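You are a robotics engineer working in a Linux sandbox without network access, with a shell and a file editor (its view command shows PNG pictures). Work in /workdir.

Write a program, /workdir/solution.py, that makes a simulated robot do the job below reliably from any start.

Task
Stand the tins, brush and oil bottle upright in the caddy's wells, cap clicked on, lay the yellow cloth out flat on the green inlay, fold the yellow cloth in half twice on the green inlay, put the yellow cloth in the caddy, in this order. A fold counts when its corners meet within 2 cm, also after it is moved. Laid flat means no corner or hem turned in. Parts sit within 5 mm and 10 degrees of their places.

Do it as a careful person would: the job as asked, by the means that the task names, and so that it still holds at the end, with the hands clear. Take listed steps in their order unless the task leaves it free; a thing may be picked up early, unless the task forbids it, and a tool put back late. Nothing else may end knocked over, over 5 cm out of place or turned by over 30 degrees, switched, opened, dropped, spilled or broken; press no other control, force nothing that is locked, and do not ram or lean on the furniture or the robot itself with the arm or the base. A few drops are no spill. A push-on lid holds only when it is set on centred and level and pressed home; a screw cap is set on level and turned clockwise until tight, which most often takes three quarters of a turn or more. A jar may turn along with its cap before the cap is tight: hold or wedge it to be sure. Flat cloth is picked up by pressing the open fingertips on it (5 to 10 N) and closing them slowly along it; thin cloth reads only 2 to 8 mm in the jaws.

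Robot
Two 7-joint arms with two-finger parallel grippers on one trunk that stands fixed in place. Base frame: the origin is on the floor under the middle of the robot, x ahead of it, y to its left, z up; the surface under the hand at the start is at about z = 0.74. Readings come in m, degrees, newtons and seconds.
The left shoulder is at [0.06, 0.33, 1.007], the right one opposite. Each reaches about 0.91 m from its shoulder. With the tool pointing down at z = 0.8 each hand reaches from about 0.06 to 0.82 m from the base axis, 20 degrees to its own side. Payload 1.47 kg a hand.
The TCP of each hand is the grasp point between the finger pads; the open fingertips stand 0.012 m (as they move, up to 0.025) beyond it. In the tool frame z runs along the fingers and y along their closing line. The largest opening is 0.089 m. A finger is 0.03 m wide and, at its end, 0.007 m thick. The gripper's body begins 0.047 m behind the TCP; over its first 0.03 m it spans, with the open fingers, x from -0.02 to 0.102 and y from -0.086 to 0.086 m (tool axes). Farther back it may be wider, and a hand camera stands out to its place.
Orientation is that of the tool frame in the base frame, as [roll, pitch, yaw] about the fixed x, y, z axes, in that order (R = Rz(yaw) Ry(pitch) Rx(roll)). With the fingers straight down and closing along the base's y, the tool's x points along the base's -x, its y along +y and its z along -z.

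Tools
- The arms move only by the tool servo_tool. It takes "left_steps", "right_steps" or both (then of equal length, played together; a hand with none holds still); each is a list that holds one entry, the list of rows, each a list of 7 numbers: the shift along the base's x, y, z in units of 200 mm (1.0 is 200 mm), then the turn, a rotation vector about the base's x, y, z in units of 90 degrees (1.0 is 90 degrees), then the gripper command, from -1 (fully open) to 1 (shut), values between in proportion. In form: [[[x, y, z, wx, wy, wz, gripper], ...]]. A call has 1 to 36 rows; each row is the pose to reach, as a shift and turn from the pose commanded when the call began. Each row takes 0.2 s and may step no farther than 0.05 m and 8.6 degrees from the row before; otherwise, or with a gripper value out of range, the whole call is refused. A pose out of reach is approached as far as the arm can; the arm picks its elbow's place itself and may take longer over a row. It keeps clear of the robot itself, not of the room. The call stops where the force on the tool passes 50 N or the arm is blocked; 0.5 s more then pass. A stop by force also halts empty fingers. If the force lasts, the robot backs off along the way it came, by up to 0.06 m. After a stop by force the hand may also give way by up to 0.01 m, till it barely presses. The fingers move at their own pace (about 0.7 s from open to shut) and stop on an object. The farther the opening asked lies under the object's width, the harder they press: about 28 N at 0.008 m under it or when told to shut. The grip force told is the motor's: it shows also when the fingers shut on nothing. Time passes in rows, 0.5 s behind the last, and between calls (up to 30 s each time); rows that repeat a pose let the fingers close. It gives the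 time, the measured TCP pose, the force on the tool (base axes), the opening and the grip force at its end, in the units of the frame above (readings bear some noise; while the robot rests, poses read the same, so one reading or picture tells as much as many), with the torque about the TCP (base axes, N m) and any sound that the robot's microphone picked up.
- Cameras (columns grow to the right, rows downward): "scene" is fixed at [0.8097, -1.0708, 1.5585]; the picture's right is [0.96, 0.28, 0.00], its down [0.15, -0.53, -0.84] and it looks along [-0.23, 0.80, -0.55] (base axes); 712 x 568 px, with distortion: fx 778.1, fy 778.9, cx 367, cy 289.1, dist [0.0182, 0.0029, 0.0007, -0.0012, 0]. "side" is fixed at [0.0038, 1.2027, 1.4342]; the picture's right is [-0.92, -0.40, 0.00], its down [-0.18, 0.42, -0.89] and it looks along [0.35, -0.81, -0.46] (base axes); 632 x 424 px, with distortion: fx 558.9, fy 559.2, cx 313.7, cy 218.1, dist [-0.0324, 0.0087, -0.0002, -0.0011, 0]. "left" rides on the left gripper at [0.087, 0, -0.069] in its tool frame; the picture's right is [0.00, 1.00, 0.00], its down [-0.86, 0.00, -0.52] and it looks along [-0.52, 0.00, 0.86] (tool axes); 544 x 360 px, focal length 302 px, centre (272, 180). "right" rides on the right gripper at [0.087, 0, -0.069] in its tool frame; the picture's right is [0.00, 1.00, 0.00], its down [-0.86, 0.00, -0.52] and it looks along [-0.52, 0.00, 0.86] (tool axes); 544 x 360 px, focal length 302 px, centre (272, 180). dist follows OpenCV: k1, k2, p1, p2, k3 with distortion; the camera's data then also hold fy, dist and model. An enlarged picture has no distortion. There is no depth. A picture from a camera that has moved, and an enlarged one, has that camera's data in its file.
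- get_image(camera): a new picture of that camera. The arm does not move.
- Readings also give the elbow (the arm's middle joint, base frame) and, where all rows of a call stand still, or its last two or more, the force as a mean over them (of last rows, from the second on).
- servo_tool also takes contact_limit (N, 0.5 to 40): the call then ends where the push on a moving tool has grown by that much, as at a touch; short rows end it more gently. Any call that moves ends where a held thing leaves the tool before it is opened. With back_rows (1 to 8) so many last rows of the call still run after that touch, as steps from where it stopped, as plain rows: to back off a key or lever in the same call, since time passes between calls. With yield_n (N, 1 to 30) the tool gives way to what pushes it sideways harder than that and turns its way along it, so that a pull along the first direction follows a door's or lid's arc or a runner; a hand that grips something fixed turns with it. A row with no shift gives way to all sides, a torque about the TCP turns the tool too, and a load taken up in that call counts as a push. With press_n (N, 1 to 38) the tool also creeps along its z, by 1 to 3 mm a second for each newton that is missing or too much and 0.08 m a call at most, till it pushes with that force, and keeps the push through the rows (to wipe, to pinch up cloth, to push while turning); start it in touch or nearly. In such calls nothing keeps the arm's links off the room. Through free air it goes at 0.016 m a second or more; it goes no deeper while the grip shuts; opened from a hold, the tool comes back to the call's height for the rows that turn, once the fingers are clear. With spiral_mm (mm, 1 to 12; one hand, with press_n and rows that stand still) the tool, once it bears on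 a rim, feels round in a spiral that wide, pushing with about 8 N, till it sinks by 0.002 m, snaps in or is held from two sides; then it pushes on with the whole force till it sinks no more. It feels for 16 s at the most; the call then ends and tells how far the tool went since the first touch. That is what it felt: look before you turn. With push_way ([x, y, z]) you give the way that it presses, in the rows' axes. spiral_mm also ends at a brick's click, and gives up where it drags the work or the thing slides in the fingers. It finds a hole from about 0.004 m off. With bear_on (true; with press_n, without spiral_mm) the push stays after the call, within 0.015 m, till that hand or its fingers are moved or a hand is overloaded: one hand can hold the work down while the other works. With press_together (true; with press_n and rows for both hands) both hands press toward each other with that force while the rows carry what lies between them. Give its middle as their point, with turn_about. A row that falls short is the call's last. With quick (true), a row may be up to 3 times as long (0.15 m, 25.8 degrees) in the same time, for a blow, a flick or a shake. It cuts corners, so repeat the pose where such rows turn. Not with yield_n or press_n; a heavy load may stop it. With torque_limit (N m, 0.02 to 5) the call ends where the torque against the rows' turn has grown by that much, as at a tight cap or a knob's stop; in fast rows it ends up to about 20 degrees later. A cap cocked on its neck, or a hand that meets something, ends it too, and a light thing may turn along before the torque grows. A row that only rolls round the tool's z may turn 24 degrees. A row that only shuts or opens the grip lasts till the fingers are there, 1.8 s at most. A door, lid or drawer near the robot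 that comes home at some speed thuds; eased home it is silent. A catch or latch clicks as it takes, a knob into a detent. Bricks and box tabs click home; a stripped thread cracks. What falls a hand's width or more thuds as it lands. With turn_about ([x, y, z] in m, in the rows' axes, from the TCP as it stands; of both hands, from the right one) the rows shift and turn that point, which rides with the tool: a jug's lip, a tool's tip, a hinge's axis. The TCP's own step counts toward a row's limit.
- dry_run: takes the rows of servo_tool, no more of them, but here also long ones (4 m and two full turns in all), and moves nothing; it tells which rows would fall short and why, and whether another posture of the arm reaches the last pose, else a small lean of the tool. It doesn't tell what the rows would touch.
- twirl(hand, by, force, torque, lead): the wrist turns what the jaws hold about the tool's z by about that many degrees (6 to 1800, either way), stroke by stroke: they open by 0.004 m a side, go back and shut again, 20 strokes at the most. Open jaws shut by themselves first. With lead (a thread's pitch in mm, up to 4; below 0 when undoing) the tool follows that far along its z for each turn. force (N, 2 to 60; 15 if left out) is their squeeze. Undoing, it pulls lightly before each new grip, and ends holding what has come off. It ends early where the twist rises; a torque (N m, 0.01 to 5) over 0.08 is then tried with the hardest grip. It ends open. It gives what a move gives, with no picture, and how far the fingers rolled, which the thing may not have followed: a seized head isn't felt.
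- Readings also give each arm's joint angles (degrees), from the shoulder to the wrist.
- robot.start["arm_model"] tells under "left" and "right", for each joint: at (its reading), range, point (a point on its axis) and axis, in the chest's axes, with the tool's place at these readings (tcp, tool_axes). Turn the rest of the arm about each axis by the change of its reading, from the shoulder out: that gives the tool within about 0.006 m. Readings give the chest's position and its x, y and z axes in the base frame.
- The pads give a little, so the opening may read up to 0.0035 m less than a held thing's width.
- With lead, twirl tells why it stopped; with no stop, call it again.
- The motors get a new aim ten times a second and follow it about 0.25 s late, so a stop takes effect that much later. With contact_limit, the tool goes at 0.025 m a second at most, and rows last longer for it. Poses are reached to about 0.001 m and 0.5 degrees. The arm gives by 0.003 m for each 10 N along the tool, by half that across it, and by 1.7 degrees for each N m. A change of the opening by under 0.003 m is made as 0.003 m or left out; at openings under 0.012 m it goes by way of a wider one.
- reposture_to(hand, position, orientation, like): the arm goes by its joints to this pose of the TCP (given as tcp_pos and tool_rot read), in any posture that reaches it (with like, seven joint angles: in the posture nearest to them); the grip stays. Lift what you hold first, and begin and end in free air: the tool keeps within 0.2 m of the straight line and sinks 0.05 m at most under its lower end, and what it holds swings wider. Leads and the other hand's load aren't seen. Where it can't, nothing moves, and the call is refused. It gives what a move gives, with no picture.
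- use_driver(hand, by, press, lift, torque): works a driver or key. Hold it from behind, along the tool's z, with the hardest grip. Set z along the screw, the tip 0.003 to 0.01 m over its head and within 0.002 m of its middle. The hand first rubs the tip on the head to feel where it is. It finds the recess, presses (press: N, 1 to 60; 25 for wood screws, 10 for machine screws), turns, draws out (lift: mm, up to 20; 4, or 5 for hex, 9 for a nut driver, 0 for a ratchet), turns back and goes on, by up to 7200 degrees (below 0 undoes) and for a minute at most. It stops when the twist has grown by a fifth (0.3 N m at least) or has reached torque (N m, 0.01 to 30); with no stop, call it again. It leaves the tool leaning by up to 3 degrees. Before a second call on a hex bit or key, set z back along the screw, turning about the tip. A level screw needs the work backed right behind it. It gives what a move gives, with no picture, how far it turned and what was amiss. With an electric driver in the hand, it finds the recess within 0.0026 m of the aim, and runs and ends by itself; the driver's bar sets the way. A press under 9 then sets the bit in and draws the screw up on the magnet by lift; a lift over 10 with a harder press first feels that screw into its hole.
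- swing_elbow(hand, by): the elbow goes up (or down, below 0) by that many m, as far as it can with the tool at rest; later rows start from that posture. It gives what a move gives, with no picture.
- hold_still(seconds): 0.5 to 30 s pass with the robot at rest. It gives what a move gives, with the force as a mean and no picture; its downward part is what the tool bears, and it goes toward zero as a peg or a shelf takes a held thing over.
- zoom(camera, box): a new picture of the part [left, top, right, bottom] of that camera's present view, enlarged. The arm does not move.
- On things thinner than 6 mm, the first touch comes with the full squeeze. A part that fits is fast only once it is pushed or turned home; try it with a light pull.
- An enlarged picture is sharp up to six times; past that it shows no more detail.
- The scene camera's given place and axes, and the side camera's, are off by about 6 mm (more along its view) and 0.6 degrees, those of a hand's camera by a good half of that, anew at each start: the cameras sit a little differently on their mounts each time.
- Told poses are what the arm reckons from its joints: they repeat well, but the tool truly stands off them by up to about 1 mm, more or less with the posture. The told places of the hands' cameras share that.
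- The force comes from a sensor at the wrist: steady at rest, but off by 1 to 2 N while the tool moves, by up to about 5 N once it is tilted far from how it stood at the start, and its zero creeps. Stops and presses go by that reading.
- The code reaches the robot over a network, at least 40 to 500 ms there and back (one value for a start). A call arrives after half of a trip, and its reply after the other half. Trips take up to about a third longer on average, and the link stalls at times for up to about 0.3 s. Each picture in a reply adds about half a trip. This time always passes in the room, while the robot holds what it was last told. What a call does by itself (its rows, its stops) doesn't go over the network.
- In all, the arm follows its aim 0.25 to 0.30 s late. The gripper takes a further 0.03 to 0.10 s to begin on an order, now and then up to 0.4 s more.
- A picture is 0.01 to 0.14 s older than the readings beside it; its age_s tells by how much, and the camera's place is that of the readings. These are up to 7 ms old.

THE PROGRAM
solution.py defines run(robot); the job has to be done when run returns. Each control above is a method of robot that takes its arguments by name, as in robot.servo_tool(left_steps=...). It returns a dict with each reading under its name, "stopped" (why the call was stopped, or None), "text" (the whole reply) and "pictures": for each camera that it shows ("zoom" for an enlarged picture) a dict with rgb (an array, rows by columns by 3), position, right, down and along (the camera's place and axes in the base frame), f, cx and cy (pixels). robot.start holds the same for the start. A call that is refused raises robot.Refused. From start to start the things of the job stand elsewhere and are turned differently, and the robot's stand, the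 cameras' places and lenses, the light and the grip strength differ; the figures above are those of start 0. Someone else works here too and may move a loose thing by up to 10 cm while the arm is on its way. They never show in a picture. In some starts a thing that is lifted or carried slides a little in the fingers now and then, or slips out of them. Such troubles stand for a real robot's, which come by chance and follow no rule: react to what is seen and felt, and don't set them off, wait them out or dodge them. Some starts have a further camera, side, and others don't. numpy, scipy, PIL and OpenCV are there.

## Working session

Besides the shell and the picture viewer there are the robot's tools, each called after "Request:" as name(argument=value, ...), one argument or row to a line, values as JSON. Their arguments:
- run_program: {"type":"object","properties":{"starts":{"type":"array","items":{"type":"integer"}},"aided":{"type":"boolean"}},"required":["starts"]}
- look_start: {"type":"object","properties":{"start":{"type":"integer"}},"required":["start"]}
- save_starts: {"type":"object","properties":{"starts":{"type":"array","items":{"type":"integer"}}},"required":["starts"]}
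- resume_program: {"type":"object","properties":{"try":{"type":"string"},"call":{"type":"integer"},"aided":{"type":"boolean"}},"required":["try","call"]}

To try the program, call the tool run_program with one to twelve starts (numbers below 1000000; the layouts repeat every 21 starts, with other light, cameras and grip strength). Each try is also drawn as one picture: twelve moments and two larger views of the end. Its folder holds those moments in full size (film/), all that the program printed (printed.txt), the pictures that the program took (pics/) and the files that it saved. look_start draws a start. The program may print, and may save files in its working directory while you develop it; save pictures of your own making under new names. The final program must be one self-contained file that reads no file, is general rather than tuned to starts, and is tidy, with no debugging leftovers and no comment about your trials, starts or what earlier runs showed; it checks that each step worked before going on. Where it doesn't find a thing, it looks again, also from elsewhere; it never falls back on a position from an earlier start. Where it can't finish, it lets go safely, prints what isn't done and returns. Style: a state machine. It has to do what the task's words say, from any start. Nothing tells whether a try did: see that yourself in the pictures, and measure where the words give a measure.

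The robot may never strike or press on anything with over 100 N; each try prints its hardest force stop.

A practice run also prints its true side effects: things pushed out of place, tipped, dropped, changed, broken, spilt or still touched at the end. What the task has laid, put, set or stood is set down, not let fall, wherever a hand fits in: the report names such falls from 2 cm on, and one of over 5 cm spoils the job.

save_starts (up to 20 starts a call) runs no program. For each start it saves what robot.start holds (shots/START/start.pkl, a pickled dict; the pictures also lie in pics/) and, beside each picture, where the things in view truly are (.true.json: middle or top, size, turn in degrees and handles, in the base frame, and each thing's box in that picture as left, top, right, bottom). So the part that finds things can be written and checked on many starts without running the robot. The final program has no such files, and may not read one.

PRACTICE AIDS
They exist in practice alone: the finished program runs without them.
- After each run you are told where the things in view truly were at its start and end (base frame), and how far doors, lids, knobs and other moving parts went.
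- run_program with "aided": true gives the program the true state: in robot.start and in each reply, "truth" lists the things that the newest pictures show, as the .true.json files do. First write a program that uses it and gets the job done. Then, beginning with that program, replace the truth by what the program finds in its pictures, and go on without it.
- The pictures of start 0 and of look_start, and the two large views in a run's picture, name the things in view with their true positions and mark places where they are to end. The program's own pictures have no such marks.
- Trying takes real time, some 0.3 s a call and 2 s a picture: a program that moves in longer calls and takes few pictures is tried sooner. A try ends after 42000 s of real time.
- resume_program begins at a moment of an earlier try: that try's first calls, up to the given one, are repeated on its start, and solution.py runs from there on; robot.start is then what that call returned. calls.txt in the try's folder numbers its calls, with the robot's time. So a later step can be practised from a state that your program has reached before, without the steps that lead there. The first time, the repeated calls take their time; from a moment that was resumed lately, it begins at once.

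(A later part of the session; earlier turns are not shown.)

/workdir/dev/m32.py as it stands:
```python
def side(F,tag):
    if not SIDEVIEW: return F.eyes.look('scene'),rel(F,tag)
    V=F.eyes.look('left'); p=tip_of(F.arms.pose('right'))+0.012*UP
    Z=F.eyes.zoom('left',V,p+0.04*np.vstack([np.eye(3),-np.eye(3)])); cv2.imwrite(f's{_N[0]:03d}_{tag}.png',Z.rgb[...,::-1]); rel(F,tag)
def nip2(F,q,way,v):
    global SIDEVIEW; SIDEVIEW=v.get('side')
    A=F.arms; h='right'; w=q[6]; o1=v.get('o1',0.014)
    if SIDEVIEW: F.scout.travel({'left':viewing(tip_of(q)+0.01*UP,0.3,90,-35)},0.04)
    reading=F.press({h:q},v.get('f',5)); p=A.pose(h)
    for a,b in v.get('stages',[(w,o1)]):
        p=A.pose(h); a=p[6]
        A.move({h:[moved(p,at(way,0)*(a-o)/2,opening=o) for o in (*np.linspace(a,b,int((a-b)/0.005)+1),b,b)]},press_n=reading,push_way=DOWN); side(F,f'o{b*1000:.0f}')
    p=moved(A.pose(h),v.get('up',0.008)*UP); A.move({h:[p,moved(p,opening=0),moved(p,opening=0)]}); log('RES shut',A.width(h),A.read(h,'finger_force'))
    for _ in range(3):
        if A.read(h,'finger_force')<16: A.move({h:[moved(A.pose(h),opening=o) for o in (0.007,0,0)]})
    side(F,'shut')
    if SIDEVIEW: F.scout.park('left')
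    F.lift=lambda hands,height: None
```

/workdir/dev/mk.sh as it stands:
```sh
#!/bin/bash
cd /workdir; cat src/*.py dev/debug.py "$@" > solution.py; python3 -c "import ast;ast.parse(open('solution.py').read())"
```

```bash
cd /workdir; cat src/60_grips.py src/65_stower.py
```

```text
# ----------------------------------------------------------------------------
# Planning how a part is taken, carried and put
# ----------------------------------------------------------------------------

# A grip's style: the height on the part where the fingers end, their angle from its axis, the camera's side,
# the width between the jaws, whether they take the part by its ends, and how far off the middle of their pads.
Style = collections.namedtuple("Style", "height angle flip width by_ends off")
Route = collections.namedtuple("Route", "width take way put start goal")


def grip_pose(shape, place, style, side, margin):
    """The right hand's pose that holds the shape; side is the direction from its axis toward the hand."""
    centre, axis = place
    c, s = heading(style.angle)
    z, x = -c * axis - s * side, s * axis - c * side
    past = PAD if s < 0.01 else min(shape.hold.width / 2 - 0.0015, 0.012)
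    if style.by_ends:
        x = np.cross(axis, z)
        tip = centre - past * side
    else:
        tip = centre + (style.height - shape.length / 2) * axis - past * side - PAD * np.sign(90 - style.angle) * x
    tip, x = tip + style.off * x, style.flip * x
    return pose_of("right", tip - tip_length(style.width) * z, np.stack([x, np.cross(z, x), z], 1), style.width + margin)


class Planner:
    """Ways to move one part in the room as it is now."""

    def __init__(self, room, shape):
        self.room, self.shape = room, shape
        self.known = {}

    def clearance(self, centres, radii=0.0):
        return self.room.clearance(centres, radii, without=self.shape)

    def stances(self, place, style, margins):
        """The poses of a style that are in reach and clear of the room, with their costs, cheapest first."""
        key = (*place[0], *place[1], *style, *margins)
        if key in self.known:
        axis, found = place[1], []
        for side in [at(heading(a), 0) for a in range(0, 360, 15)] if standing(axis) else [UP]:
            for rank, margin in enumerate(margins):
                q = grip_pose(self.shape, place, style, unit(side - (side @ axis) * axis), margin)
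                cost = strain("right", q) + strain("right", moved(q, 0.05 * UP))
                if norm(q[4:6]) > 75 or cost == np.inf or self.clearance(*wrist_spheres("right", q)) < 0:
                    break
                centres, radii = hand_spheres(q)
                near = self.clearance(centres + np.array([0.006, 0.02, 0.04])[:, None, None] * UP, radii)
                if near > 0.003 and self.clearance(centres, radii) > 0.0005:
                    found.append((cost + 0.5 * rank + 200 * max(0, 0.007 - near), q))
                    if near > 0.007:
                        break
        self.known[key] = sorted(found, key=lambda f: f[0])[:8]

    def grips(self, start, goal):
        """Pairs of poses that take the part at the start and put it at the goal, with costs, cheapest first."""
        hold, length, found = self.shape.hold, self.shape.length, []
        holds = [(hold.top, 0), (hold.across, 90), (length - hold.top, 180)]
        if self.room.caddy.over_tray(start[0]):
            holds += [(hold.aslant, a) for a in (33, 38, 43, 48)] + [(length - hold.aslant, 135)]
        cramped = self.clearance(self.shape.rims(start) + 0.015 * UP) < 0.0145
        offs = (0, 0.006, -0.006, 0.0115, -0.0115) if cramped else (0,)
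        styles = [Style(*how, flip, hold.width, False, off) for how in holds for flip in (1, -1) for off in offs]
        if length < 0.05 and not standing(start[1]) and not standing(goal[1]):
            styles += [Style(0, 90, flip, length, True, off) for flip in (1, -1) for off in offs]
        for style in styles:
            takes = self.stances(start, style, (0.022, 0.013, 0.008))
            puts = self.stances(goal, style, (0.012,)) if takes else []
            awkward = style.by_ends + 150 * abs(style.off)
            found += [(a + b + awkward + norm(take[3:6] - put[3:6]) / 200 + abs(take[3]) / 400, style.width, take, put)
                      for (a, take), (b, put) in itertools.product(takes, puts)]
        return sorted(found, key=lambda f: f[0])

    def way(self, start, take, put, mouth):
        """The lowest clear way from above the pose `take` to above `put`, where the part's foot is over `mouth`."""
        held = (self.shape.rims(start) - take[:3]) @ axes(take)

        def lifted(q, foot):
            return moved(q, UP * max(0.01, foot - (q[:3] + held @ axes(q).T)[:, 2].min()))

        def clear(a, b):
            count = int(max(norm(a[:3] - b[:3]) / 0.008, norm(a[3:6] - b[3:6]) / 6)) + 2
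            return all(self.clearance(q[:3] + held @ axes(q).T) > 0.0065 and self.clearance(*hand_spheres(q)) > 0.0065
                       for q in np.linspace(a, b, count))

        aside = at(across(unit(put[:2] - take[:2])), 0)
        for extra in (0, 0.012, 0.025, 0.045, 0.07, 0.09):
            level = self.room.caddy.top[2] + 0.009 + extra
            first, last = lifted(take, level), lifted(put, max(level, mouth + 0.009))
            if not (clear(first, first) and clear(last, last)):
                continue
            if clear(first, last):
                return [first, last]
            for off, share in itertools.product((0, 0.05, -0.05, 0.1, -0.1), (0.7, 0.4, 1.0, 0.0)):
                via = moved(first + share * (last - first), off * aside, z=last[2] if share > 0.5 else None)
                if in_reach("right", via) and clear(first, via) and clear(via, last):
                    return [first, via, via, last]
        return None

    def stopovers(self, start, goal):
        """Places in the tray that the part can be brought to, first those from which it goes on best."""
        shape, found = self.shape, []
        ways = [shape.lying(yaw) for yaw in range(0, 360, 30)] + [UP] * (shape.hold.width > 0.02)
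        ways += [start[1]] * bool(shape is CAP and standing(start[1]) and not self.room.caddy.over_tray(start[0]))
        for x, axis in itertools.product((-0.06, 0.0, 0.06), ways):
            place = (self.room.caddy.tray(x) + shape.half_height(axis) * UP, axis)
            other = norm(place[0] - start[0]) > 0.03 or axis @ start[1] < 0.95
            there = other and self.clearance(shape.rims(place) + 0.02 * UP) > 0.012 and self.grips(start, place)
            if there:
                onward = self.grips(place, goal)
                found.append((there[0][0] + (2 * onward[0][0] if onward else 50) + abs(x), place))
        return [place for _, place in sorted(found, key=lambda f: f[0])]


# ----------------------------------------------------------------------------
# Finding, taking and putting the parts with the right hand
# ----------------------------------------------------------------------------

class Stower:
    def __init__(self, scout):
        self.scout, self.arms, self.eyes, self.room = scout, scout.arms, scout.eyes, scout.room
        self.route = None

    def close_up(self, view, shape, place):
        return self.eyes.zoom("right", view, place[0] + (shape.rims(place) - place[0]) * (1 + 0.024 / shape.length))

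    def survey(self, wanted):
        """Looks over the table from more and more places until the wanted part is made out."""
        room = self.room
        views, loose = [], [shape for shape in PARTS if shape not in room.stowed]
        for k in range(len(Scout.LOOKOUTS)):
            view = self.scout.lookout(k)
            if view and not views and not self.scout.caddy_stands(view):
                self.scout.measure_caddy()
            views = views[-1:] + [view] if view else views
            if view is None or len(views) < 2:
                continue
            for shape in list(loose):
                found = self.candidates(shape, views)
                log('   survey', k, shape.name, [(round(f[0], 2), np.round(f[1][0], 3).tolist()) for f in found[:1]])  #DBG
                if found and found[0][0] > 0.5:
                    room.places[shape] = found[0][1]
                    loose.remove(shape)
                else:
                    room.places.pop(shape, None)
            if wanted not in loose:
                return
        raise Trouble(f"the {wanted.name} was not found")

    def candidates(self, shape, views):
        """Places where the part may be, best first, but for those in another part or in the dark of an empty well."""
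        room, goal = self.room, self.room.goal(shape)
        wells = [room.caddy.well(owner) for owner in Caddy.WELLS if owner not in room.stowed] if shape is CAP else []
        found = [(likeness, place) for likeness, place in room.search(shape, views)
                 if all(other.distance(p, place[0]) > 0 for other, p in room.places.items() if other is not shape)
                 and all(norm((well - place[0])[:2]) > 0.012 for well in wells)]
        if shape is CAP and BOTTLE in room.stowed:
            found.append((min(CAP.likeness(view, goal[0][None], UP)[0] for view in views), goal))
        return sorted(found, key=lambda f: -f[0])

    def locate(self, shape):
        """Measures a part's place from close above; False if it is not about where it was last seen."""
        guess = self.room.places[shape][0]
        for _ in range(2):
            view = self.scout.view_of("right", guess, 0.23)
            found = self.candidates(shape, [view]) if view else []
            if not found or found[0][0] < 0.4:
                return False
            best, (centre, _) = max(found, key=lambda f: f[0] - 0.5 * norm(f[1][0] - guess))
            if norm((centre - guess)[:2]) < 0.035:
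                break
            guess = centre
        found = [f for f in found if f[0] > best - 0.35 and norm(f[1][0] - centre) < 0.045]
        close = self.eyes.zoom("right", view, centre + (shape.length / 2 + 0.018) * np.vstack([np.eye(3), -np.eye(3)]))
        fits = [(*shape.fit(place, [close], above=self.hidden_below(place)), likeness) for likeness, place in found]
        place, share, _ = max(fits, key=lambda f: f[1] + 0.4 * f[2])
        log('   locate', shape.name, np.round(place[0], 4), np.round(place[1], 2), round(share, 2), round(_, 2)); logtruth(shape, place)  #DBG
        if share < 0.5:
            return False
        self.room.places[shape] = self.open_end_down(place, close) if shape is CAP else place
        return self.others_in_place(view, shape)

    def hidden_below(self, place):
        caddy = self.room.caddy
        in_block = (np.abs(caddy.local(place[0])[:2]) < caddy.HALF).all() and not caddy.over_tray(place[0])
        return caddy.top[2] if in_block else 0.0

    def others_in_place(self, view, shape):
        """Whether the taller loose parts that the picture shows are still where they were."""
        return all(other.likeness(view, centre[None], axis)[0] > 0.15
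                   for other, (centre, axis) in self.room.places.items()
                   if other is not shape and other not in self.room.stowed and other.half_height(axis) > 0.012
                   and view.sees(other.rims((centre, axis))).all())

    def open_end_down(self, place, top_view):
        """The cap's place with its axis from the open end to the closed one, found by looking into its ends."""
        centre, axis = place

        def hollowness(view, end):
            (middle, way), share = CAP.fit((centre, -end), [view], RESTING, 0.003)
            face, light = middle - way * CAP.length / 2, view.rgb.astype(np.float32).mean(-1) + 2
            inner, rim = (np.median(view.sample(light, face + ring((0, 0, 0), r, 24)[0] @ frame_about(way).T))
                          for r in (0.004, 0.0077))
            log('   hollow', np.round(end, 2), round(inner / rim, 2), round(share, 2))  #DBG
            return (0.75 - inner / rim) * (share > 0.4)

        if standing(axis):
            return centre, -UP if hollowness(top_view, UP) > 0 else UP
        evidence = 0.5 * (CAP.fit(place, [top_view])[1] - CAP.fit((centre, -axis), [top_view])[1])
        log('   chamfer', round(evidence, 2))  #DBG
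        for sign in (1, -1) if evidence > 0 else (-1, 1):
            end = -sign * axis
            view = abs(evidence) < 0.3 and self.scout.view_of("right", centre, 0.25, (55, 45),
                                                              azimuth(end) + np.array([0, 20, -20]))
            if view:
                evidence += sign * hollowness(self.close_up(view, CAP, place), end)
        return centre, axis if evidence > 0 else -axis

    def plan(self, shape):
        """How the part gets to its goal, or first into the tray, lying or standing so that it can go on."""
        room, start, goal = self.room, self.room.places[shape], self.room.goal(shape)
        planner = Planner(room, shape)

        def route_to(place, mouth):
            for _, width, take, put in planner.grips(start, place)[:10]:
                way = planner.way(start, moved(take, opening=width), moved(put, opening=width), mouth)
                if way and self.arms.can_follow({"right": [way[0], take] + way + [put]}):
                    return Route(width, take, way, put, start, place)
            return None

        route = route_to(goal, room.goal(BOTTLE)[0][2] + BOTTLE.length / 2 if shape is CAP else room.caddy.top[2])
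        if route is None:
            for place in planner.stopovers(start, goal)[:6]:
                route = route or route_to(place, room.caddy.top[2])
        if route is None:
            raise Trouble(f"no way was found to carry the {shape.name}")
        log('   route', shape.name, 'take', np.round(route.take, 3).tolist(), 'put', np.round(route.put, 3).tolist(), 'way z', [round(float(q[2]), 3) for q in route.way], np.round(route.goal[1], 2))  #DBG
        self.route = route

    def holds(self):
        return (self.route is not None and self.arms.opening["right"] < self.route.width
                and -0.005 < self.arms.width("right") - self.route.width < 0.004)

    def pick(self, shape):
        """Takes the part after a last look at it; returns its place in the tool's axes."""
        arms, route = self.arms, self.route
        top = shape.rims(route.start)[:, 2].max()
        self.scout.travel({"right": moved(route.take, UP * (top + 0.016 - lowest(route.take)))})
        close = self.close_up(self.eyes.look("right"), shape, route.start)
        place, share = shape.fit(route.start, [close], above=self.hidden_below(route.start))
        off = at((place[0] - route.start[0])[:2], 0)
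        log('   hover', np.round(off * 1000, 1), round(np.degrees(np.arccos(min(1, place[1] @ route.start[1]))), 1), round(share, 2))  #DBG
        if share < (0.4 if norm(off) < 0.003 else 0.6) or place[1] @ route.start[1] < 0.99:
            raise Trouble(f"the {shape.name} has moved")
        off *= 0.5 if norm(off) < 0.0025 else 1
        take = moved(route.take, off)
        arms.move({"right": [moved(arms.pose("right"), off), take]}, step=0.005, contact_limit=5)
        if arms.pose("right")[2] > take[2] + 0.003:
            raise Trouble(f"the fingers met something at the {shape.name}")
        arms.move({"right": [moved(take, opening=route.width - 0.008)] * 2})
        if not self.holds():
            raise Trouble(f"the jaws missed the {shape.name}")
        del self.room.places[shape]
        frame = arms.frame("right")
        return (route.start[0] + off - arms.read("right", "tcp_pos")) @ frame, route.start[1] @ frame

    def carry(self, shape):
        way = [moved(q, opening=self.arms.opening["right"]) for q in self.route.way]
        self.arms.go({"right": way[:1] * 2 + way[1:]}, step=0.025, turn=6)
        if not self.holds():
            raise Trouble(f"the {shape.name} has slipped out")

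    def held_place(self, held):
        frame = self.arms.frame("right")
        return self.arms.read("right", "tcp_pos") + frame @ held[0], frame @ held[1]

    def regard_held(self, shape, held):
        """The part's place in the tool's axes as the camera shows it now."""
        frame, place = self.arms.frame("right"), self.held_place(held)
        close = self.close_up(self.eyes.look("right"), shape, place)
        seen, share = shape.fit(place, [close], (0.004, 0.0002, 0.006, 0.002, 0.12, 0.002), 0.008, frame)
        shift, tilt = seen[0] - place[0], np.degrees(np.arccos(min(1, seen[1] @ place[1])))
        log('   held', np.round(shift @ frame * 1000, 1), round(tilt, 1), round(share, 2)); logtruth(shape, place); logtruth(shape, seen)  #DBG
        if share < 0.5 or (norm(shift) < 0.002 and tilt < 3):
            return held
        return (seen[0] - self.arms.read("right", "tcp_pos")) @ frame, seen[1] @ frame

    def pose_for(self, held, goal):
        """The pose near the present one that has the held part at the goal."""
        now, (_, axis) = self.arms.pose("right"), self.held_place(held)
        frame = turning(np.cross(axis, goal[1])) @ self.arms.frame("right")
        face, lean = face_and_lean(frame, now[3])
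        return pose(goal[0] - frame @ held[0], face, lean, now[6])

    def lower(self, put):
        """Goes down to a pose until the part bears; returns how far above the pose it came to rest."""
        arms = self.arms
        arms.move({"right": [moved(put, z=arms.pose("right")[2])]}, step=0.005)
        arms.move({"right": [moved(put, -0.0015 * UP)]}, step=0.004, contact_limit=4)
        return arms.pose("right")[2] - put[2]

    def put(self, shape, held, goal):
        """Lowers the held part onto the goal; a broad one feels its way into its well if it lands on the rim."""
        arms, put, in_tray = self.arms, self.pose_for(held, goal), self.room.caddy.over_tray(goal[0])
        short = self.lower(put)
        log('   put short', round(short * 1000, 1))  #DBG
        for width in (4, 7) if shape.hold.width > 0.02 and not in_tray else ():
            if short > 0.009 and self.holds():
                arms.move({"right": [arms.pose("right")] * 2}, press_n=8, push_way=[0, 0, -1], spiral_mm=width)
                if arms.pose("right")[2] - put[2] < short - 0.0015:
                    self.lower(moved(arms.pose("right"), z=put[2]))
                short = arms.pose("right")[2] - put[2]
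                log('   spiral short', round(short * 1000, 1))  #DBG
        if not self.holds():
            raise Trouble(f"the {shape.name} has slipped out")
        if short > (0.018 if in_tray else 0.009):
            raise Trouble(f"the {shape.name} does not go home")
        self.let_go()
        self.room.places[shape] = goal

    def let_go(self):
        """Opens the jaws a little and draws them straight up."""
        arms = self.arms
        here = moved(arms.pose("right"), opening=max(arms.opening["right"], arms.width("right") + 0.012))
        arms.move({"right": [here, here]})
        self.route = None
        arms.go({"right": [moved(here, 0.012 * UP), moved(here, UP * max(0.02, self.room.table + 0.11 - lowest(here)))]},
                step=0.02)

    def put_back(self):
        """Takes what the hand holds back the way it came, and sets it down where it was taken."""
        now = self.arms.pose("right")
        way = [moved(q, 0.008 * UP, opening=now[6]) for q in self.route.way]
        nearest = min(range(len(way)), key=lambda k: norm((way[k] - now)[:2]))
        self.arms.go({"right": [moved(now, z=max(now[2], way[nearest][2]))] + way[nearest::-1]}, step=0.025, turn=6)
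        self.lower(moved(self.route.take, -0.004 * UP, opening=now[6]))
        self.let_go()

    def is_home(self, shape, slants=(35, 20, -25)):
        """Looks whether the part stands upright at its goal, with the caddy where it was."""
        goal = self.room.goal(shape)
        view = self.scout.view_of("right", goal[0], 0.24, slants)
        if view is None:
            return False
        spread = (0.003, 0.003, 0.003 if shape is CAP else 0.0005, 0.05, 0.05, 0.05)
        (centre, axis), share = shape.fit(goal, [self.close_up(view, shape, goal)], spread, above=self.hidden_below(goal))
        log('   CHECK', np.round((centre - goal[0]) * 1000, 1), np.round(axis, 3), share); logtruth(shape, (centre, axis))  #DBG
        return (share > 0.5 and norm(centre - goal[0]) < 0.0045 and axis[2] > np.cos(np.radians(8))
                and self.scout.caddy_stands(view, 0.3, 0.005))

    def press_cap(self):
        """Presses the cap with the shut fingertips, harder and harder, until it is heard to snap."""
        arms, top = self.arms, self.room.goal(CAP)[0] + UP * CAP.length / 2
        over = by_tip("right", top + 0.015 * UP, 0.0)
        self.scout.travel({"right": over})
        if not arms.move({"right": [moved(over, -0.022 * UP)]}, step=0.003, contact_limit=3):
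            raise Trouble("the fingers did not meet the cap")
        before = arms.snaps
        for force in (10, 19, 28, 38, 38):
            if arms.snaps == before:
                eased = moved(arms.pose("right"), at(np.clip(0.0005 * arms.force("right")[:2], -0.003, 0.003), 0))
                arms.move({"right": [eased] * 6}, press_n=force, push_way=[0, 0, -1])
        arms.shift("right", 0.05 * UP)
        return arms.snaps > before
```

```bash
cd /workdir; cat src/50_room.py src/55_scout.py; cat dev/full.py; cat dev/e9.py dev/e10.py
```

```text
# ----------------------------------------------------------------------------
# The caddy, and where everything stands
# ----------------------------------------------------------------------------

class Caddy:
    """Its own axes start in the middle of its top: x runs along the wells, y from them across the tray."""

    HALF = np.array([0.125, 0.1325])
    HEIGHT, DEPTH, WALL = 0.026, 0.021, 0.005
    TRAY_EDGE, WELL_ROW = -0.0625, -0.0975
    WELLS = {POLISH: (-0.089, 0.0255), WAX: (-0.02, 0.021), BOTTLE: (0.042, 0.0169), BRUSH: (0.098, 0.0079)}

    def __init__(self, top, yaw):
        self.top, self.yaw = np.array(top, float), yaw
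        self.frame = turning(np.radians(yaw) * UP)

    def point(self, x, y, z=0.0):
        return self.top + self.frame @ [x, y, z]

    def local(self, points):
        return (points - self.top) @ self.frame

    def well(self, shape):
        """The middle of the floor of the shape's well."""
        return self.point(self.WELLS[shape][0], self.WELL_ROW, -self.DEPTH)

    def tray(self, x=0.0, y=0.0):
        return self.point(x, (self.TRAY_EDGE + self.HALF[1] - self.WALL) / 2 + y, -self.DEPTH)

    def over_tray(self, points):
        x, y, _ = np.moveaxis(self.local(points), -1, 0)
        return (np.abs(x) < self.HALF[0] - self.WALL) & (y > self.TRAY_EDGE) & (y < self.HALF[1] - self.WALL)

    def distance(self, points):
        (a, b), w, p = self.HALF, self.WALL, self.local(points)
        boxes = np.array([(-a, -b, 0, a, self.TRAY_EDGE), (-a, -b, 0, w - a, b), (a - w, -b, 0, a, b),
                          (-a, b - w, 0, a, b), (-a, -b, -self.DEPTH, a, b)])
        p = p[..., None, :]
        excess = np.concatenate([np.maximum(boxes[:, :2] - p[..., :2], p[..., :2] - boxes[:, 3:]),
                                 p[..., 2:] - boxes[:, 2:3]], -1)
        return beyond(excess).min(-1)

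    def edges(self, filled=()):
        (a, b), w = self.HALF, self.WALL
        found = [ring((x, self.WELL_ROW, 0), r, 36) for shape, (x, r) in self.WELLS.items() if shape not in filled]
        found += [line((s * a, 0.006 - b, 0), (s * a, b - 0.006, 0), 30) for s in (-1, 1)]
        found += [line((s * (a - w), self.TRAY_EDGE + 0.006, 0), (s * (a - w), b - w - 0.006, 0), 22) for s in (-1, 1)]
        found += [line((0.01 - a, y, 0), (a - 0.01, y, 0), 30) for y in (-b, self.TRAY_EDGE, b - w, b)]
        return np.vstack([f[0] for f in found]), np.vstack([f[1] for f in found])

    def fit(self, views, slide, filled=(), spread=None):
        """The caddy that suits the pictures' edges, and how well. A spread for the caddy's shift and turn
        that goes on with one for the camera's shift and turn also gives the camera's mounting error."""
        points, tangents = self.edges(filled)

        def carry(x, view, p):
            if len(x) > 4:
                view.correct(x[4:])
            return self.top + x[:3] + p @ (turning(x[3] * UP) @ self.frame).T

        x, share = fit_edges(views, lambda *_: (points, tangents @ self.frame.T), carry,
                             spread or (slide, slide, 0.0002, 4 * slide), slide)
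        return Caddy(self.top + x[:3], self.yaw + np.degrees(x[3])), share, x[4:]

    @classmethod
    def find(cls, view, table, filled=()):
        """The caddy, if the picture shows most of it."""
        plan = Plan((0.15, -0.85), (1.15, 0.45), 0.003)
        teal = view.sample(view.colours["teal"], plan.points(table + cls.HEIGHT)) > 0.5
        for piece in pieces(opened(closed(teal, 3), 2), 1000)[:2]:
            middle, size, angle = cv2.minAreaRect(outline(piece).astype(np.float32))
            if np.abs(np.sort(size) * plan.cell - 2 * cls.HALF).max() < 0.03:
                top = at(plan.place(middle), table + cls.HEIGHT)
                fits = [cls(top, wrap(angle + 90 * k)).fit([view], 0.012, filled) for k in range(4)]
                caddy, share, _ = max(fits, key=lambda fit: fit[1])
                if share > 0.45:
                    return caddy
        return None


class Room:
    """What is known of the table: its height, the caddy and the places of the parts."""

    def __init__(self):
        self.table = 0.74
        self.caddy = None
        self.places = {}
        self.stowed = []

    def goal(self, shape):
        if shape is CAP:
            return self.goal(BOTTLE)[0] + UP * (CAP_SEAT - BOTTLE.length / 2 + CAP.length / 2), UP
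        return self.caddy.well(shape) + UP * shape.length / 2, UP

    def set_caddy(self, caddy):
        self.caddy = caddy
        self.places.update({shape: self.goal(shape) for shape in self.stowed})

    def clearance(self, centres, radii=0.0, without=None):
        """From spheres to the nearest thing, leaving out the part named."""
        distances = [centres[..., 2] - self.table, self.caddy.distance(centres)]
        distances += [shape.distance(place, centres) for shape, place in self.places.items() if shape is not without]
        return float((np.min(distances, axis=0) - radii).min())

    def resting(self, shape, xy, axis):
        """The centres that the shape has when it rests over the points xy."""
        centres = np.concatenate([xy, np.full((len(xy), 1), self.table)], 1)
        caddy = self.caddy
        inside = (np.abs(caddy.local(centres)[:, :2]) < caddy.HALF).all(1)
        sunk = caddy.over_tray(centres)
        for owner, (_, radius) in caddy.WELLS.items():
            if standing(axis) and radius > shape.hold.width / 2:
                sunk |= np.linalg.norm(xy - caddy.well(owner)[:2], axis=1) < radius - shape.radius + 0.005
        centres[:, 2] += inside * caddy.HEIGHT - sunk * caddy.DEPTH + shape.half_height(axis)
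        return centres

    def seeds(self, shape, views):
        """Patches of the shape's colours and of about its size: (view, pixel, height along the shape)."""
        points, _, areas, colours = shape.skin
        keys = sorted(set(colours) & {"red", "cream", "yellow", "blue", "black"})
        for view, colour, least in itertools.product(views, keys, (0.4, 0.9)):
            _, _, stats, middles = cv2.connectedComponentsWithStats((view.colours[colour] > least).astype(np.uint8))
            band = colours == colour
            spots = view.on_level(middles, self.table + 0.02)
            size = stats[:, cv2.CC_STAT_AREA] * (np.linalg.norm(spots - view.position, axis=1) / view.focal[0]) ** 2
            ratio = np.abs(np.log(size / (0.12 * areas[band].sum()) + 1e-9))
            near = (np.abs(spots[:, :2] - [0.62, -0.1]) < [0.42, 0.6]).all(1)
            for k in [k for k in np.argsort(ratio) if ratio[k] < 1.7 and near[k]][:5]:
                yield view, middles[k], np.average(points[band, 2], weights=areas[band])

    def search(self, shape, views):
        """Places where the shape may rest, by the pictures' colours: [(likeness, place)], best first."""
        grid = np.stack(np.meshgrid(*[np.linspace(-1, 1, 7)] * 2), -1).reshape(-1, 2)

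        def best_near(xy, axis, span):
            centres = self.resting(shape, xy + span * grid, axis)
            seeing = [view for view in views if view.sees(centres).mean() > 0.7]
            scores = sum((shape.likeness(view, centres, axis) for view in seeing), np.zeros(len(grid)))
            return scores.max() / (len(seeing) + 0.3 * (len(views) > 1) + 1e-9), (centres[np.argmax(scores)], axis)

        found, tried = [], collections.defaultdict(list)
        for (view, pixel, height), axis in itertools.product(self.seeds(shape, views), shape.resting_axes()):
            spot = view.on_level(pixel, self.table + shape.half_height(axis) + height * axis[2]) - height * axis
            if all(norm(spot - other) > 0.005 for other in tried[tuple(axis)]):
                tried[tuple(axis)].append(spot)
                found.append(best_near(spot[:2], axis, 0.01))
        found = [max((best_near(centre[:2], turning(np.radians(turn) * UP) @ axis, 0.003) for turn in (0, -5, 5)), key=lambda f: f[0])
                 for _, (centre, axis) in sorted(found, key=lambda f: -f[0])[:16]]
        return sorted(found, key=lambda f: -f[0])


# ----------------------------------------------------------------------------
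# Looking about with the hands' cameras
# ----------------------------------------------------------------------------

class Scout:
    PARKED = {"left": pose((0.36, 0.38, 1.08)), "right": pose((0.36, -0.38, 1.08))}
    LOOKOUTS = (((0.55, -0.27), 90), ((0.47, -0.2), 0), ((0.42, -0.33), -90),
                ((0.5, 0.0), 60), ((0.72, -0.3), 0), ((0.7, 0.0), 20))
    MOUNTING = (0.003, 0.003, 0.006, 0.006, 0.006, 0.006)

    def __init__(self, arms, eyes, room):
        self.arms, self.eyes, self.room = arms, eyes, room

    def way_to(self, goals, height=0.11, via=None):
        """The stations that take one or both hands to poses, over the top of everything on the table."""
        def raised(q):
            return moved(q, UP * max(0, self.room.table + height - lowest(q)))

        starts = {h: self.arms.pose(h) for h in goals}
        stations = [{h: raised(poses[h]) for h in goals} for poses in (starts, via, goals) if poses]
        stations[0] = {h: drawn_in(h, q) for h, q in stations[0].items()}
        way = stations[:1] * 2 if any(stations[0][h][2] > starts[h][2] + 0.005 for h in goals) else []
        for a, b in zip(stations, stations[1:]):
            count = max(int(max(norm(b[h][:3] - a[h][:3]) / 0.13, norm(b[h][3:6] - a[h][3:6]) / 40)) + 1 for h in goals)
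            way += [{h: drawn_in(h, raised(a[h] + (b[h] - a[h]) * k / count)) for h in goals} for k in range(1, count)]
            way += [b]
        if any(stations[-1][h][2] > goals[h][2] for h in goals):
            way += [stations[-1], goals]
        return way

    def travel(self, goals, height=0.11):
        self.arms.go(by_hand(self.way_to(goals, height)))
        for hand, q in goals.items():
            if q[6] == WIDE and lowest(q) > self.room.table + 0.25 and self.arms.is_wound_up(hand):
                self.arms.reposture(hand)

    def park(self, *hands):
        self.travel({h: self.PARKED[h] for h in hands})

    def view_of(self, hand, target, distance, slants=(0, -15, -30), faces=range(-135, 136, 15)):
        """Goes to the handiest pose that looks at the target and takes a picture; None if there is none."""
        now, options = self.arms.pose(hand), []
        for (rank, slant), face in itertools.product(enumerate(slants), faces):
            q = viewing(target, distance, wrap(face), slant)
            q[2] += max(0, self.room.table + 0.105 - lowest(q))
            options.append((strain(hand, q) + rank + abs(q[3] - now[3]) / 400 + abs(q[3]) / 300, q))
        for _, q in sorted((o for o in options if o[0] < np.inf), key=lambda o: o[0])[:3]:
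            try:
                self.travel({hand: q})
            except Trouble:
                continue
            return self.eyes.look(hand)
        return None

    def lookout(self, k):
        xy, face = self.LOOKOUTS[k]
        return self.view_of("right", at(xy, self.room.table), 0.48, (0,), (face, face / 2))

    def find_caddy(self):
        """Looks until the caddy shows; returns it with the picture."""
        for k in range(len(self.LOOKOUTS)):
            view = self.lookout(k)
            caddy = view and Caddy.find(view, self.room.table, self.room.stowed)
            if caddy:
                return caddy, view
        raise Trouble("the caddy was not found")

    def measure_caddy(self):
        """Measures the caddy's place from several sides; the first time, also the table's height
        and the right camera's mounting error."""
        room = self.room
        caddy, first = self.find_caddy()
        views = [self.view_of("right", caddy.point(0, -0.07), 0.27, slants, faces)
                 for slants, faces in (((31, 15), (130, 110)), ((0,), (0,)), ((31, 15), (-130, -110)))]
        views = [first] + [view for view in views if view]
        known = "right" in self.eyes.correction
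        spread = None if known else (0.014, 0.014, 0.008, 0.05) + self.MOUNTING
        caddy, share, correction = caddy.fit(views, 0.014, room.stowed, spread)
        log('   caddy', caddy.top, caddy.yaw, share, correction)  #DBG
        if share < 0.5 or len(views) < 3:
            raise Trouble("the views of the caddy do not agree")
        room.set_caddy(caddy)
        if not known:
            room.table = caddy.top[2] - caddy.HEIGHT
            self.adjust("right", correction, first)

    def calibrate_left(self):
        """Learns the left camera's mounting error from views of the caddy."""
        caddy = self.room.caddy
        faces = outward("left", caddy.top) + np.array([0, -15, 15])
        views = [self.view_of("left", caddy.point(0, 0.03), distance, (-20, -30, -40, -50), faces)
                 for distance in (0.45, 0.3)]
        views = [view for view in views if view]
        if views:
            _, share, correction = caddy.fit(views, 0.014, self.room.stowed, (0.0002,) * 4 + self.MOUNTING)
            log('   left', len(views), share, correction)  #DBG
            if share > 0.3:
                return self.adjust("left", correction, views[0])
        raise Trouble("the left camera does not find the caddy where the right one did")

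    def adjust(self, hand, correction, view):
        """Keeps a camera's mounting error, and the colour that it gives the table beside the caddy."""
        caddy = self.room.caddy
        beside = np.array([caddy.point(x, y, -caddy.HEIGHT) for x in (-0.2, -0.17, -0.145, 0.145, 0.17, 0.2)
                           for y in np.linspace(-0.12, 0.12, 13)])
        self.eyes.grey[hand] = np.median(view.sample(view.rgb, beside[view.sees(beside)]), axis=0)
        self.eyes.correction[hand] = correction

    def caddy_stands(self, view, least=0.45, slack=0.003):
        """Whether the picture shows the caddy where it was measured."""
        caddy, share, _ = self.room.caddy.fit([view], 0.004, self.room.stowed)
        log('   caddy check', np.round((caddy.top - self.room.caddy.top) * 1000, 1), round(caddy.yaw - self.room.caddy.yaw, 2), round(share, 2))  #DBG
        return share > least and norm(caddy.top - self.room.caddy.top) < slack
class Lab(Job):
    LIMIT=7200
    def look_at_cloth(self):
        if _time.time()-_T0>self.LIMIT: print('time up'); return None
        return Job.look_at_cloth(self)
def run(robot):
    truth0(robot); J=Lab(robot); J.run(); print('rounds',J.rounds,int(_time.time()-_T0))
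import random
def skip_parts(J):
    A=J.arms; J.get_ready(); J.scout.eyes.look('scene')
    b=TRUTH['dusting brush']; q=pinching(Pinch(np.array(b['centre'][:2]),0,0.035),0.743,b['yaw'],0)
    J.scout.travel({'right':q}); A.move({'right':[moved(q,opening=0)]*3})
    q2=pose([J.room.caddy.top[0]+0.0,J.room.caddy.top[1]-0.165,q[2]+0.001],0,0,0)
    A.go({'right':[moved(q,(0,0,0.13),opening=0),moved(q2,(0,0,0.13)),q2,moved(q2,opening=0.025),moved(q2,(0,0,0.15),opening=0.025)]})
class Lab(Job):
    LIMIT=4500
    def get_ready(self):
        if self.room.caddy is None and not hasattr(self,'x'):
            self.x=1; skip_parts(Job0(self))
        return self.find_inlay
    def look_at_cloth(self):
        if _time.time()-_T0>self.LIMIT: print('time up'); return None
        return Job.look_at_cloth(self)
    def finish(self): self.scout.park(*HANDS)
class Job0:
    def __init__(self,J): self.arms,self.scout,self.room=J.arms,J.scout,J.room; self.get_ready=lambda:Job.get_ready(J)
def run(robot):
    truth0(robot); J=Lab(robot); J.run(); print('done',J.done,'rounds',J.rounds,int(_time.time()-_T0))
Lab.LIMIT=5400
Job.MISFIT={1:0.02,2:0.04}
```

```bash
cd /workdir; cat > dev/jobs.txt <<'E'
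dict(run='089_start9',call=222,depth=0.0385)
E
: > dev/variant.txt; dev/mk.sh dev/lab2.py dev/m31.py dev/m32.py
```

```text
(no output)
```

Request:
resume_program(
  try="089_start9",
  call=222,
  aided=true,
)

```text
start 9: the program ran to its end; ended at 484 s after 26 calls; force stops 0; side effects: polishing cloth is still touched; picture: runs/101_start9/film.png
truly, at the start (base frame, m): polish tin middle [0.358, -0.185, 0.762], turned -168.0 degrees; wax tin middle [0.33, -0.364, 0.762], turned 113.0 degrees; oil bottle middle [0.333, -0.301, 0.782], turned 73.0 degrees; dusting brush middle [0.463, -0.07, 0.748], turned 13.0 degrees; black bottle cap middle [0.326, -0.44, 0.749], turned 136.0 degrees; yellow cloth middle [0.486, 0.041, 0.757], its own corners [[0.405, 0.061, 0.741], [0.372, 0.008, 0.762], [0.581, -0.027, 0.741], [0.606, 0.154, 0.742]], 31% lying open; green inlay top [0.588, 0.227, 0.74], turned -90.0 degrees; caddy top [0.548, -0.238, 0.745], turned -90.0 degrees; caddy middle [0.548, -0.27, 0.753], turned -90.0 degrees
truly, at the end (base frame, m): polish tin middle [0.358, -0.185, 0.762], turned -168.0 degrees; wax tin middle [0.33, -0.364, 0.762], turned 113.0 degrees; oil bottle middle [0.333, -0.301, 0.782], turned 73.0 degrees; dusting brush middle [0.546, -0.433, 0.748], turned -88.0 degrees; black bottle cap middle [0.326, -0.44, 0.749], turned 136.0 degrees; yellow cloth middle [0.548, -0.242, 0.75], its own corners [[0.647, -0.177, 0.746], [0.646, -0.173, 0.752], [0.648, -0.167, 0.75], [0.643, -0.169, 0.749]], 24% lying open; green inlay top [0.588, 0.227, 0.74], turned -90.0 degrees; caddy top [0.548, -0.238, 0.745], turned -90.0 degrees; caddy middle [0.548, -0.27, 0.753], turned -90.0 degrees; blue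 t-shirt middle [0.495, 0.382, 0.762], its own corners (two of the hem, then the upper outer ends) [[0.444, 0.359, 0.743], [0.499, 0.388, 0.742], [0.527, 0.32, 0.741], [0.451, 0.497, 0.741]], the middle of its top edge [0.54, 0.417, 0.742], 22% lying open
```

```bash
cd /workdir; grep -h RES runs/101_start9/log.txt | cut -c1-220; cp solution.py /tmp/lab_sol.py; echo "def run(robot):
    print('clock check only')" > solution.py
```

```text
RES 5 start [[8, -1, 0], [0, 0, 5], [-5, 2, 2], [-2, -2, 2]] max 13 0.0888 mean [325. 194.] tip [  35. -574.]
RES 8 before [[8, -1, 0], [0, 0, 5], [-5, 2, 2], [-2, -2, 2]] max 13 0.048 mean [325. 194.] tip [ 129. -103.]
RES 19 o14 [[8, -1, 0], [0, 1, 4], [-6, 2, 2], [-2, -2, 1]] max 13 0.0141 mean [324. 198.] tip [ 115. -107.]
RES shut 0.0048 4.5
RES 22 shut [[7, 0, 0], [1, 0, 5], [-6, 2, 2], [-3, -2, 1]] max 13 0.0036 mean [321. 196.] tip [ 116. -105.]
RES 23 nip [[7, 0, 0], [1, 0, 5], [-6, 2, 2], [-3, -2, 1]] max 13 0.0036 mean [321. 196.] tip [ 116. -105.]
RES 26 laid [[1, -6, 0], [0, -2, 6], [2, 4, 4], [-3, 2, 3]] max 11 0.0033 mean [ 646. -172.] tip [ -96. -126.]
```

Request:
run_program(
  starts=[0],
  aided=true,
)

```text
start 0: the program ran to its end; ended at 0 s after 0 calls; force stops 0; side effects: none; picture: runs/102_start0/film.png
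truly, at the start (base frame, m): polish tin middle [0.441, -0.191, 0.762], turned -89.0 degrees; wax tin middle [0.433, -0.266, 0.762], turned 114.0 degrees; oil bottle middle [0.434, -0.341, 0.782], turned -84.0 degrees; dusting brush middle [0.481, -0.003, 0.748], turned 17.0 degrees; black bottle cap middle [0.492, -0.379, 0.749], turned 100.0 degrees; yellow cloth middle [0.631, 0.088, 0.763], its own corners [[0.568, 0.133, 0.741], [0.521, 0.071, 0.753], [0.729, 0.063, 0.744], [0.645, 0.188, 0.741]], 21% lying open; green inlay top [0.688, 0.227, 0.74], turned -90.0 degrees; caddy top [0.648, -0.238, 0.745], turned -90.0 degrees; caddy middle [0.648, -0.27, 0.753], turned -90.0 degrees
truly, at the end (base frame, m): polish tin middle [0.441, -0.191, 0.762], turned -89.0 degrees; wax tin middle [0.433, -0.266, 0.762], turned 114.0 degrees; oil bottle middle [0.434, -0.341, 0.782], turned -84.0 degrees; dusting brush middle [0.481, -0.003, 0.748], turned 17.0 degrees; black bottle cap middle [0.492, -0.379, 0.749], turned 100.0 degrees; yellow cloth middle [0.631, 0.088, 0.763], its own corners [[0.568, 0.133, 0.741], [0.521, 0.071, 0.753], [0.729, 0.063, 0.744], [0.645, 0.188, 0.741]], 21% lying open; green inlay top [0.688, 0.227, 0.74], turned -90.0 degrees; caddy top [0.648, -0.238, 0.745], turned -90.0 degrees; caddy middle [0.648, -0.27, 0.753], turned -90.0 degrees
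clock check only
```

```bash
cd /workdir; nproc; free -g | head -2; for r in 078 090; do for d in runs/${r}_*; do echo $d $(grep -h rounds $d/printed.txt | tail -1) calls $(wc -l < $d/calls.txt) pics $(ls $d/pics/*.png 2>/dev/null| wc -l) $(tail -1 $d/calls.txt | cut -c1-60); done; done; cat dev/debug.py | head -80; cat dev/mk.sh
```

```text
2
               total        used        free      shared  buff/cache   available
Mem:               3           0           3           0           0           3
runs/078_start23 rounds 0 507 calls 486 pics 90 486 492.6 s servo_tool
runs/078_start24 rounds 20 7484 calls 1066 pics 205 1066 2016.4 s servo_tool
runs/078_start25 rounds 21 7520 calls 1129 pics 234 1129 2270.5 s servo_tool
runs/078_start27 rounds 20 7530 calls 1234 pics 243 1234 2133.4 s servo_tool
runs/078_start28 rounds 21 7204 calls 1301 pics 243 1301 2241.2 s servo_tool
runs/078_start29 rounds 24 7365 calls 1193 pics 228 1193 2067.8 s servo_tool
runs/078_start30 rounds 19 7443 calls 1111 pics 221 1111 2025.2 s servo_tool
runs/078_start31 rounds 24 7422 calls 1046 pics 202 1046 2001.8 s servo_tool
runs/078_start32 rounds 20 7447 calls 1215 pics 242 1215 2128.0 s servo_tool
runs/078_start33 rounds 11 5026 calls 877 pics 183 877 1496.9 s servo_tool
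runs/078_start34 rounds 14 8370 calls 746 pics 156 746 1427.9 s servo_tool
runs/078_start35 rounds 18 7547 calls 1189 pics 247 1189 2149.6 s servo_tool
runs/090_start0 done True rounds 7 4159 calls 362 pics 67 362 734.7 s servo_tool
runs/090_start1 done False rounds 13 5540 calls 598 pics 97 598 1140.1 s servo_tool
runs/090_start10 done False rounds 14 5427 calls 502 pics 83 502 1016.4 s servo_tool
runs/090_start11 done True rounds 6 3944 calls 359 pics 59 359 661.7 s servo_tool
runs/090_start13 done True rounds 5 3690 calls 308 pics 57 308 595.7 s servo_tool
runs/090_start15 done False rounds 16 5556 calls 501 pics 75 501 1026.7 s servo_tool
runs/090_start18 done True rounds 5 3217 calls 307 pics 54 307 600.9 s servo_tool
runs/090_start2 done True rounds 8 4336 calls 395 pics 73 395 765.6 s servo_tool
runs/090_start20 done False rounds 11 5410 calls 451 pics 72 451 889.0 s servo_tool
runs/090_start5 done True rounds 5 4209 calls 354 pics 60 354 734.7 s servo_tool
runs/090_start6 done True rounds 7 4406 calls 365 pics 65 365 698.6 s servo_tool
runs/090_start9 done True rounds 4 3037 calls 264 pics 49 264 526.0 s servo_tool

# ---- development only
import time as _time, pickle as _pickle
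_LOG=open('log.txt','w')
def log(*a):
    print(*a,file=_LOG); _LOG.flush()
_call0=Arms.call
_N=[0]; _T0=_time.time(); TRUTH={}
def _call(self,name,**k):
    t=_time.time()
    try: r=_call0(self,name,**k)
    except Trouble as e:
        log('REFUSED',e); raise
    _N[0]+=1
    s=f'#{_N[0]} {name} t={r.get("time_s")} real{_time.time()-t:.0f}'
    if name=='servo_tool':
        s+=' '+str({a:b for a,b in k.items() if 'steps' not in a} or '')
        for h in HANDS:
            if h+'_steps' in k:
                s+=f' n{len(k[h+"_steps"][0])} {h[0].upper()}{np.round(self.pose(h)[:3],4).tolist()}{np.round(self.pose(h)[3:6]).astype(int).tolist()} F{r[h+"_wrist_force"]} w{r[h+"_width"]} g{r[h+"_finger_force"]}'
        extra=[l for l in r['text'].split('\n') if not l.startswith(('time_s','left_','right_','chest','left joints','right joints'))]
        if extra: s+=' | '+' '.join(extra)[:200]
    elif name=='dry_run': s+=' '+r['text'][:400]
    else: s+=' '+str(k)
    if r.get('truth'):
        for x in r['truth']:
            TRUTH[x['name']+('T' if 'top' in x else '')]=x
    log(s)
    return r
Arms.call=_call
for _x in []: pass
def truth0(robot):
    for x in robot.start.get('truth',[]): TRUTH[x['name']+('T' if 'top' in x else '')]=x
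def logcloth(tag=''):
    if 'yellow cloth' not in TRUTH: return None
    t=TRUTH['yellow cloth']; c=np.array(t['own_corners'])
    log('   CLOTH',tag,t['own_corners'],t['lies_open'],t['top_z'],'sides',np.round(np.linalg.norm(c-np.roll(c,-1,0),axis=1),3))
    return c

NAMES={POLISH:'polish tin',WAX:'wax tin',BOTTLE:'oil bottle',CAP:'black bottle cap',BRUSH:'dusting brush'}
def logtruth(shape,place):
    t=TRUTH.get(NAMES[shape])
    if t: log('      vs truth',np.round((place[0]-t['centre'])*1000,1),'truth',t['centre'],t['yaw'],t['tilt'])
_K=[0]
def keep(tag,*things):
    _pickle.dump((things,TRUTH.get('yellow cloth')),open(f'k{_K[0]:02d}_{tag}.pkl','wb')); log('   kept',_K[0],tag); _K[0]+=1
def bare(v):
    return {k:x for k,x in v.__dict__.items() if k not in ('tones','colours','clear')}
def logsheet(F,S,views,tag='look'):
    keep(tag,[bare(v) for v in views],(F.inlay.near,F.inlay.right-0.33*(tag=='tray')))
    if S is None: return
    o=np.array([F.inlay.near,F.inlay.right]); t=TRUTH.get('yellow cloth'); s=''
    if t:
        c=np.array(t['own_corners']); d=np.linalg.norm(c[:,None]-c[None],axis=2)
        s=f" | open {t['lies_open']} c {((c-[*o,0.741])*1000).round().astype(int).tolist()} pairs {[round(1000*d[i,j]) for i,j in ((0,3),(1,2),(0,1),(2,3),(0,2),(1,3))]}"
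    log(f"   SHEET k{_K[0]-1} area {S.area/LONG/SHORT:.3f} L {[round(1000*S.length(a)) for a in (0.1,0.9)]} W {[round(1000*S.width(a)) for a in (0.1,0.9)]} short {[round(v*1000) for v in S.shortfalls()] if S.nearly_open else ''} over {(F.inlay.overhang(S.border)*1000).round().astype(int).tolist()}"+s)
def logcloth2(F,tag):
    if 'yellow cloth' not in TRUTH: return
    F.arms.call('get_image',camera='scene'); o=np.array([F.inlay.near,F.inlay.right,0.741])
    log('   ',tag,((np.array(TRUTH['yellow cloth']['own_corners'])-o)*1000).round().astype(int).tolist(),'tips',[((tip_of(F.arms.pose(h))-o)*1000).round().astype(int).tolist() for h in HANDS])
#!/bin/bash
cd /workdir; cat src/*.py dev/debug.py "$@" > solution.py; python3 -c "import ast;ast.parse(open('solution.py').read())"
```

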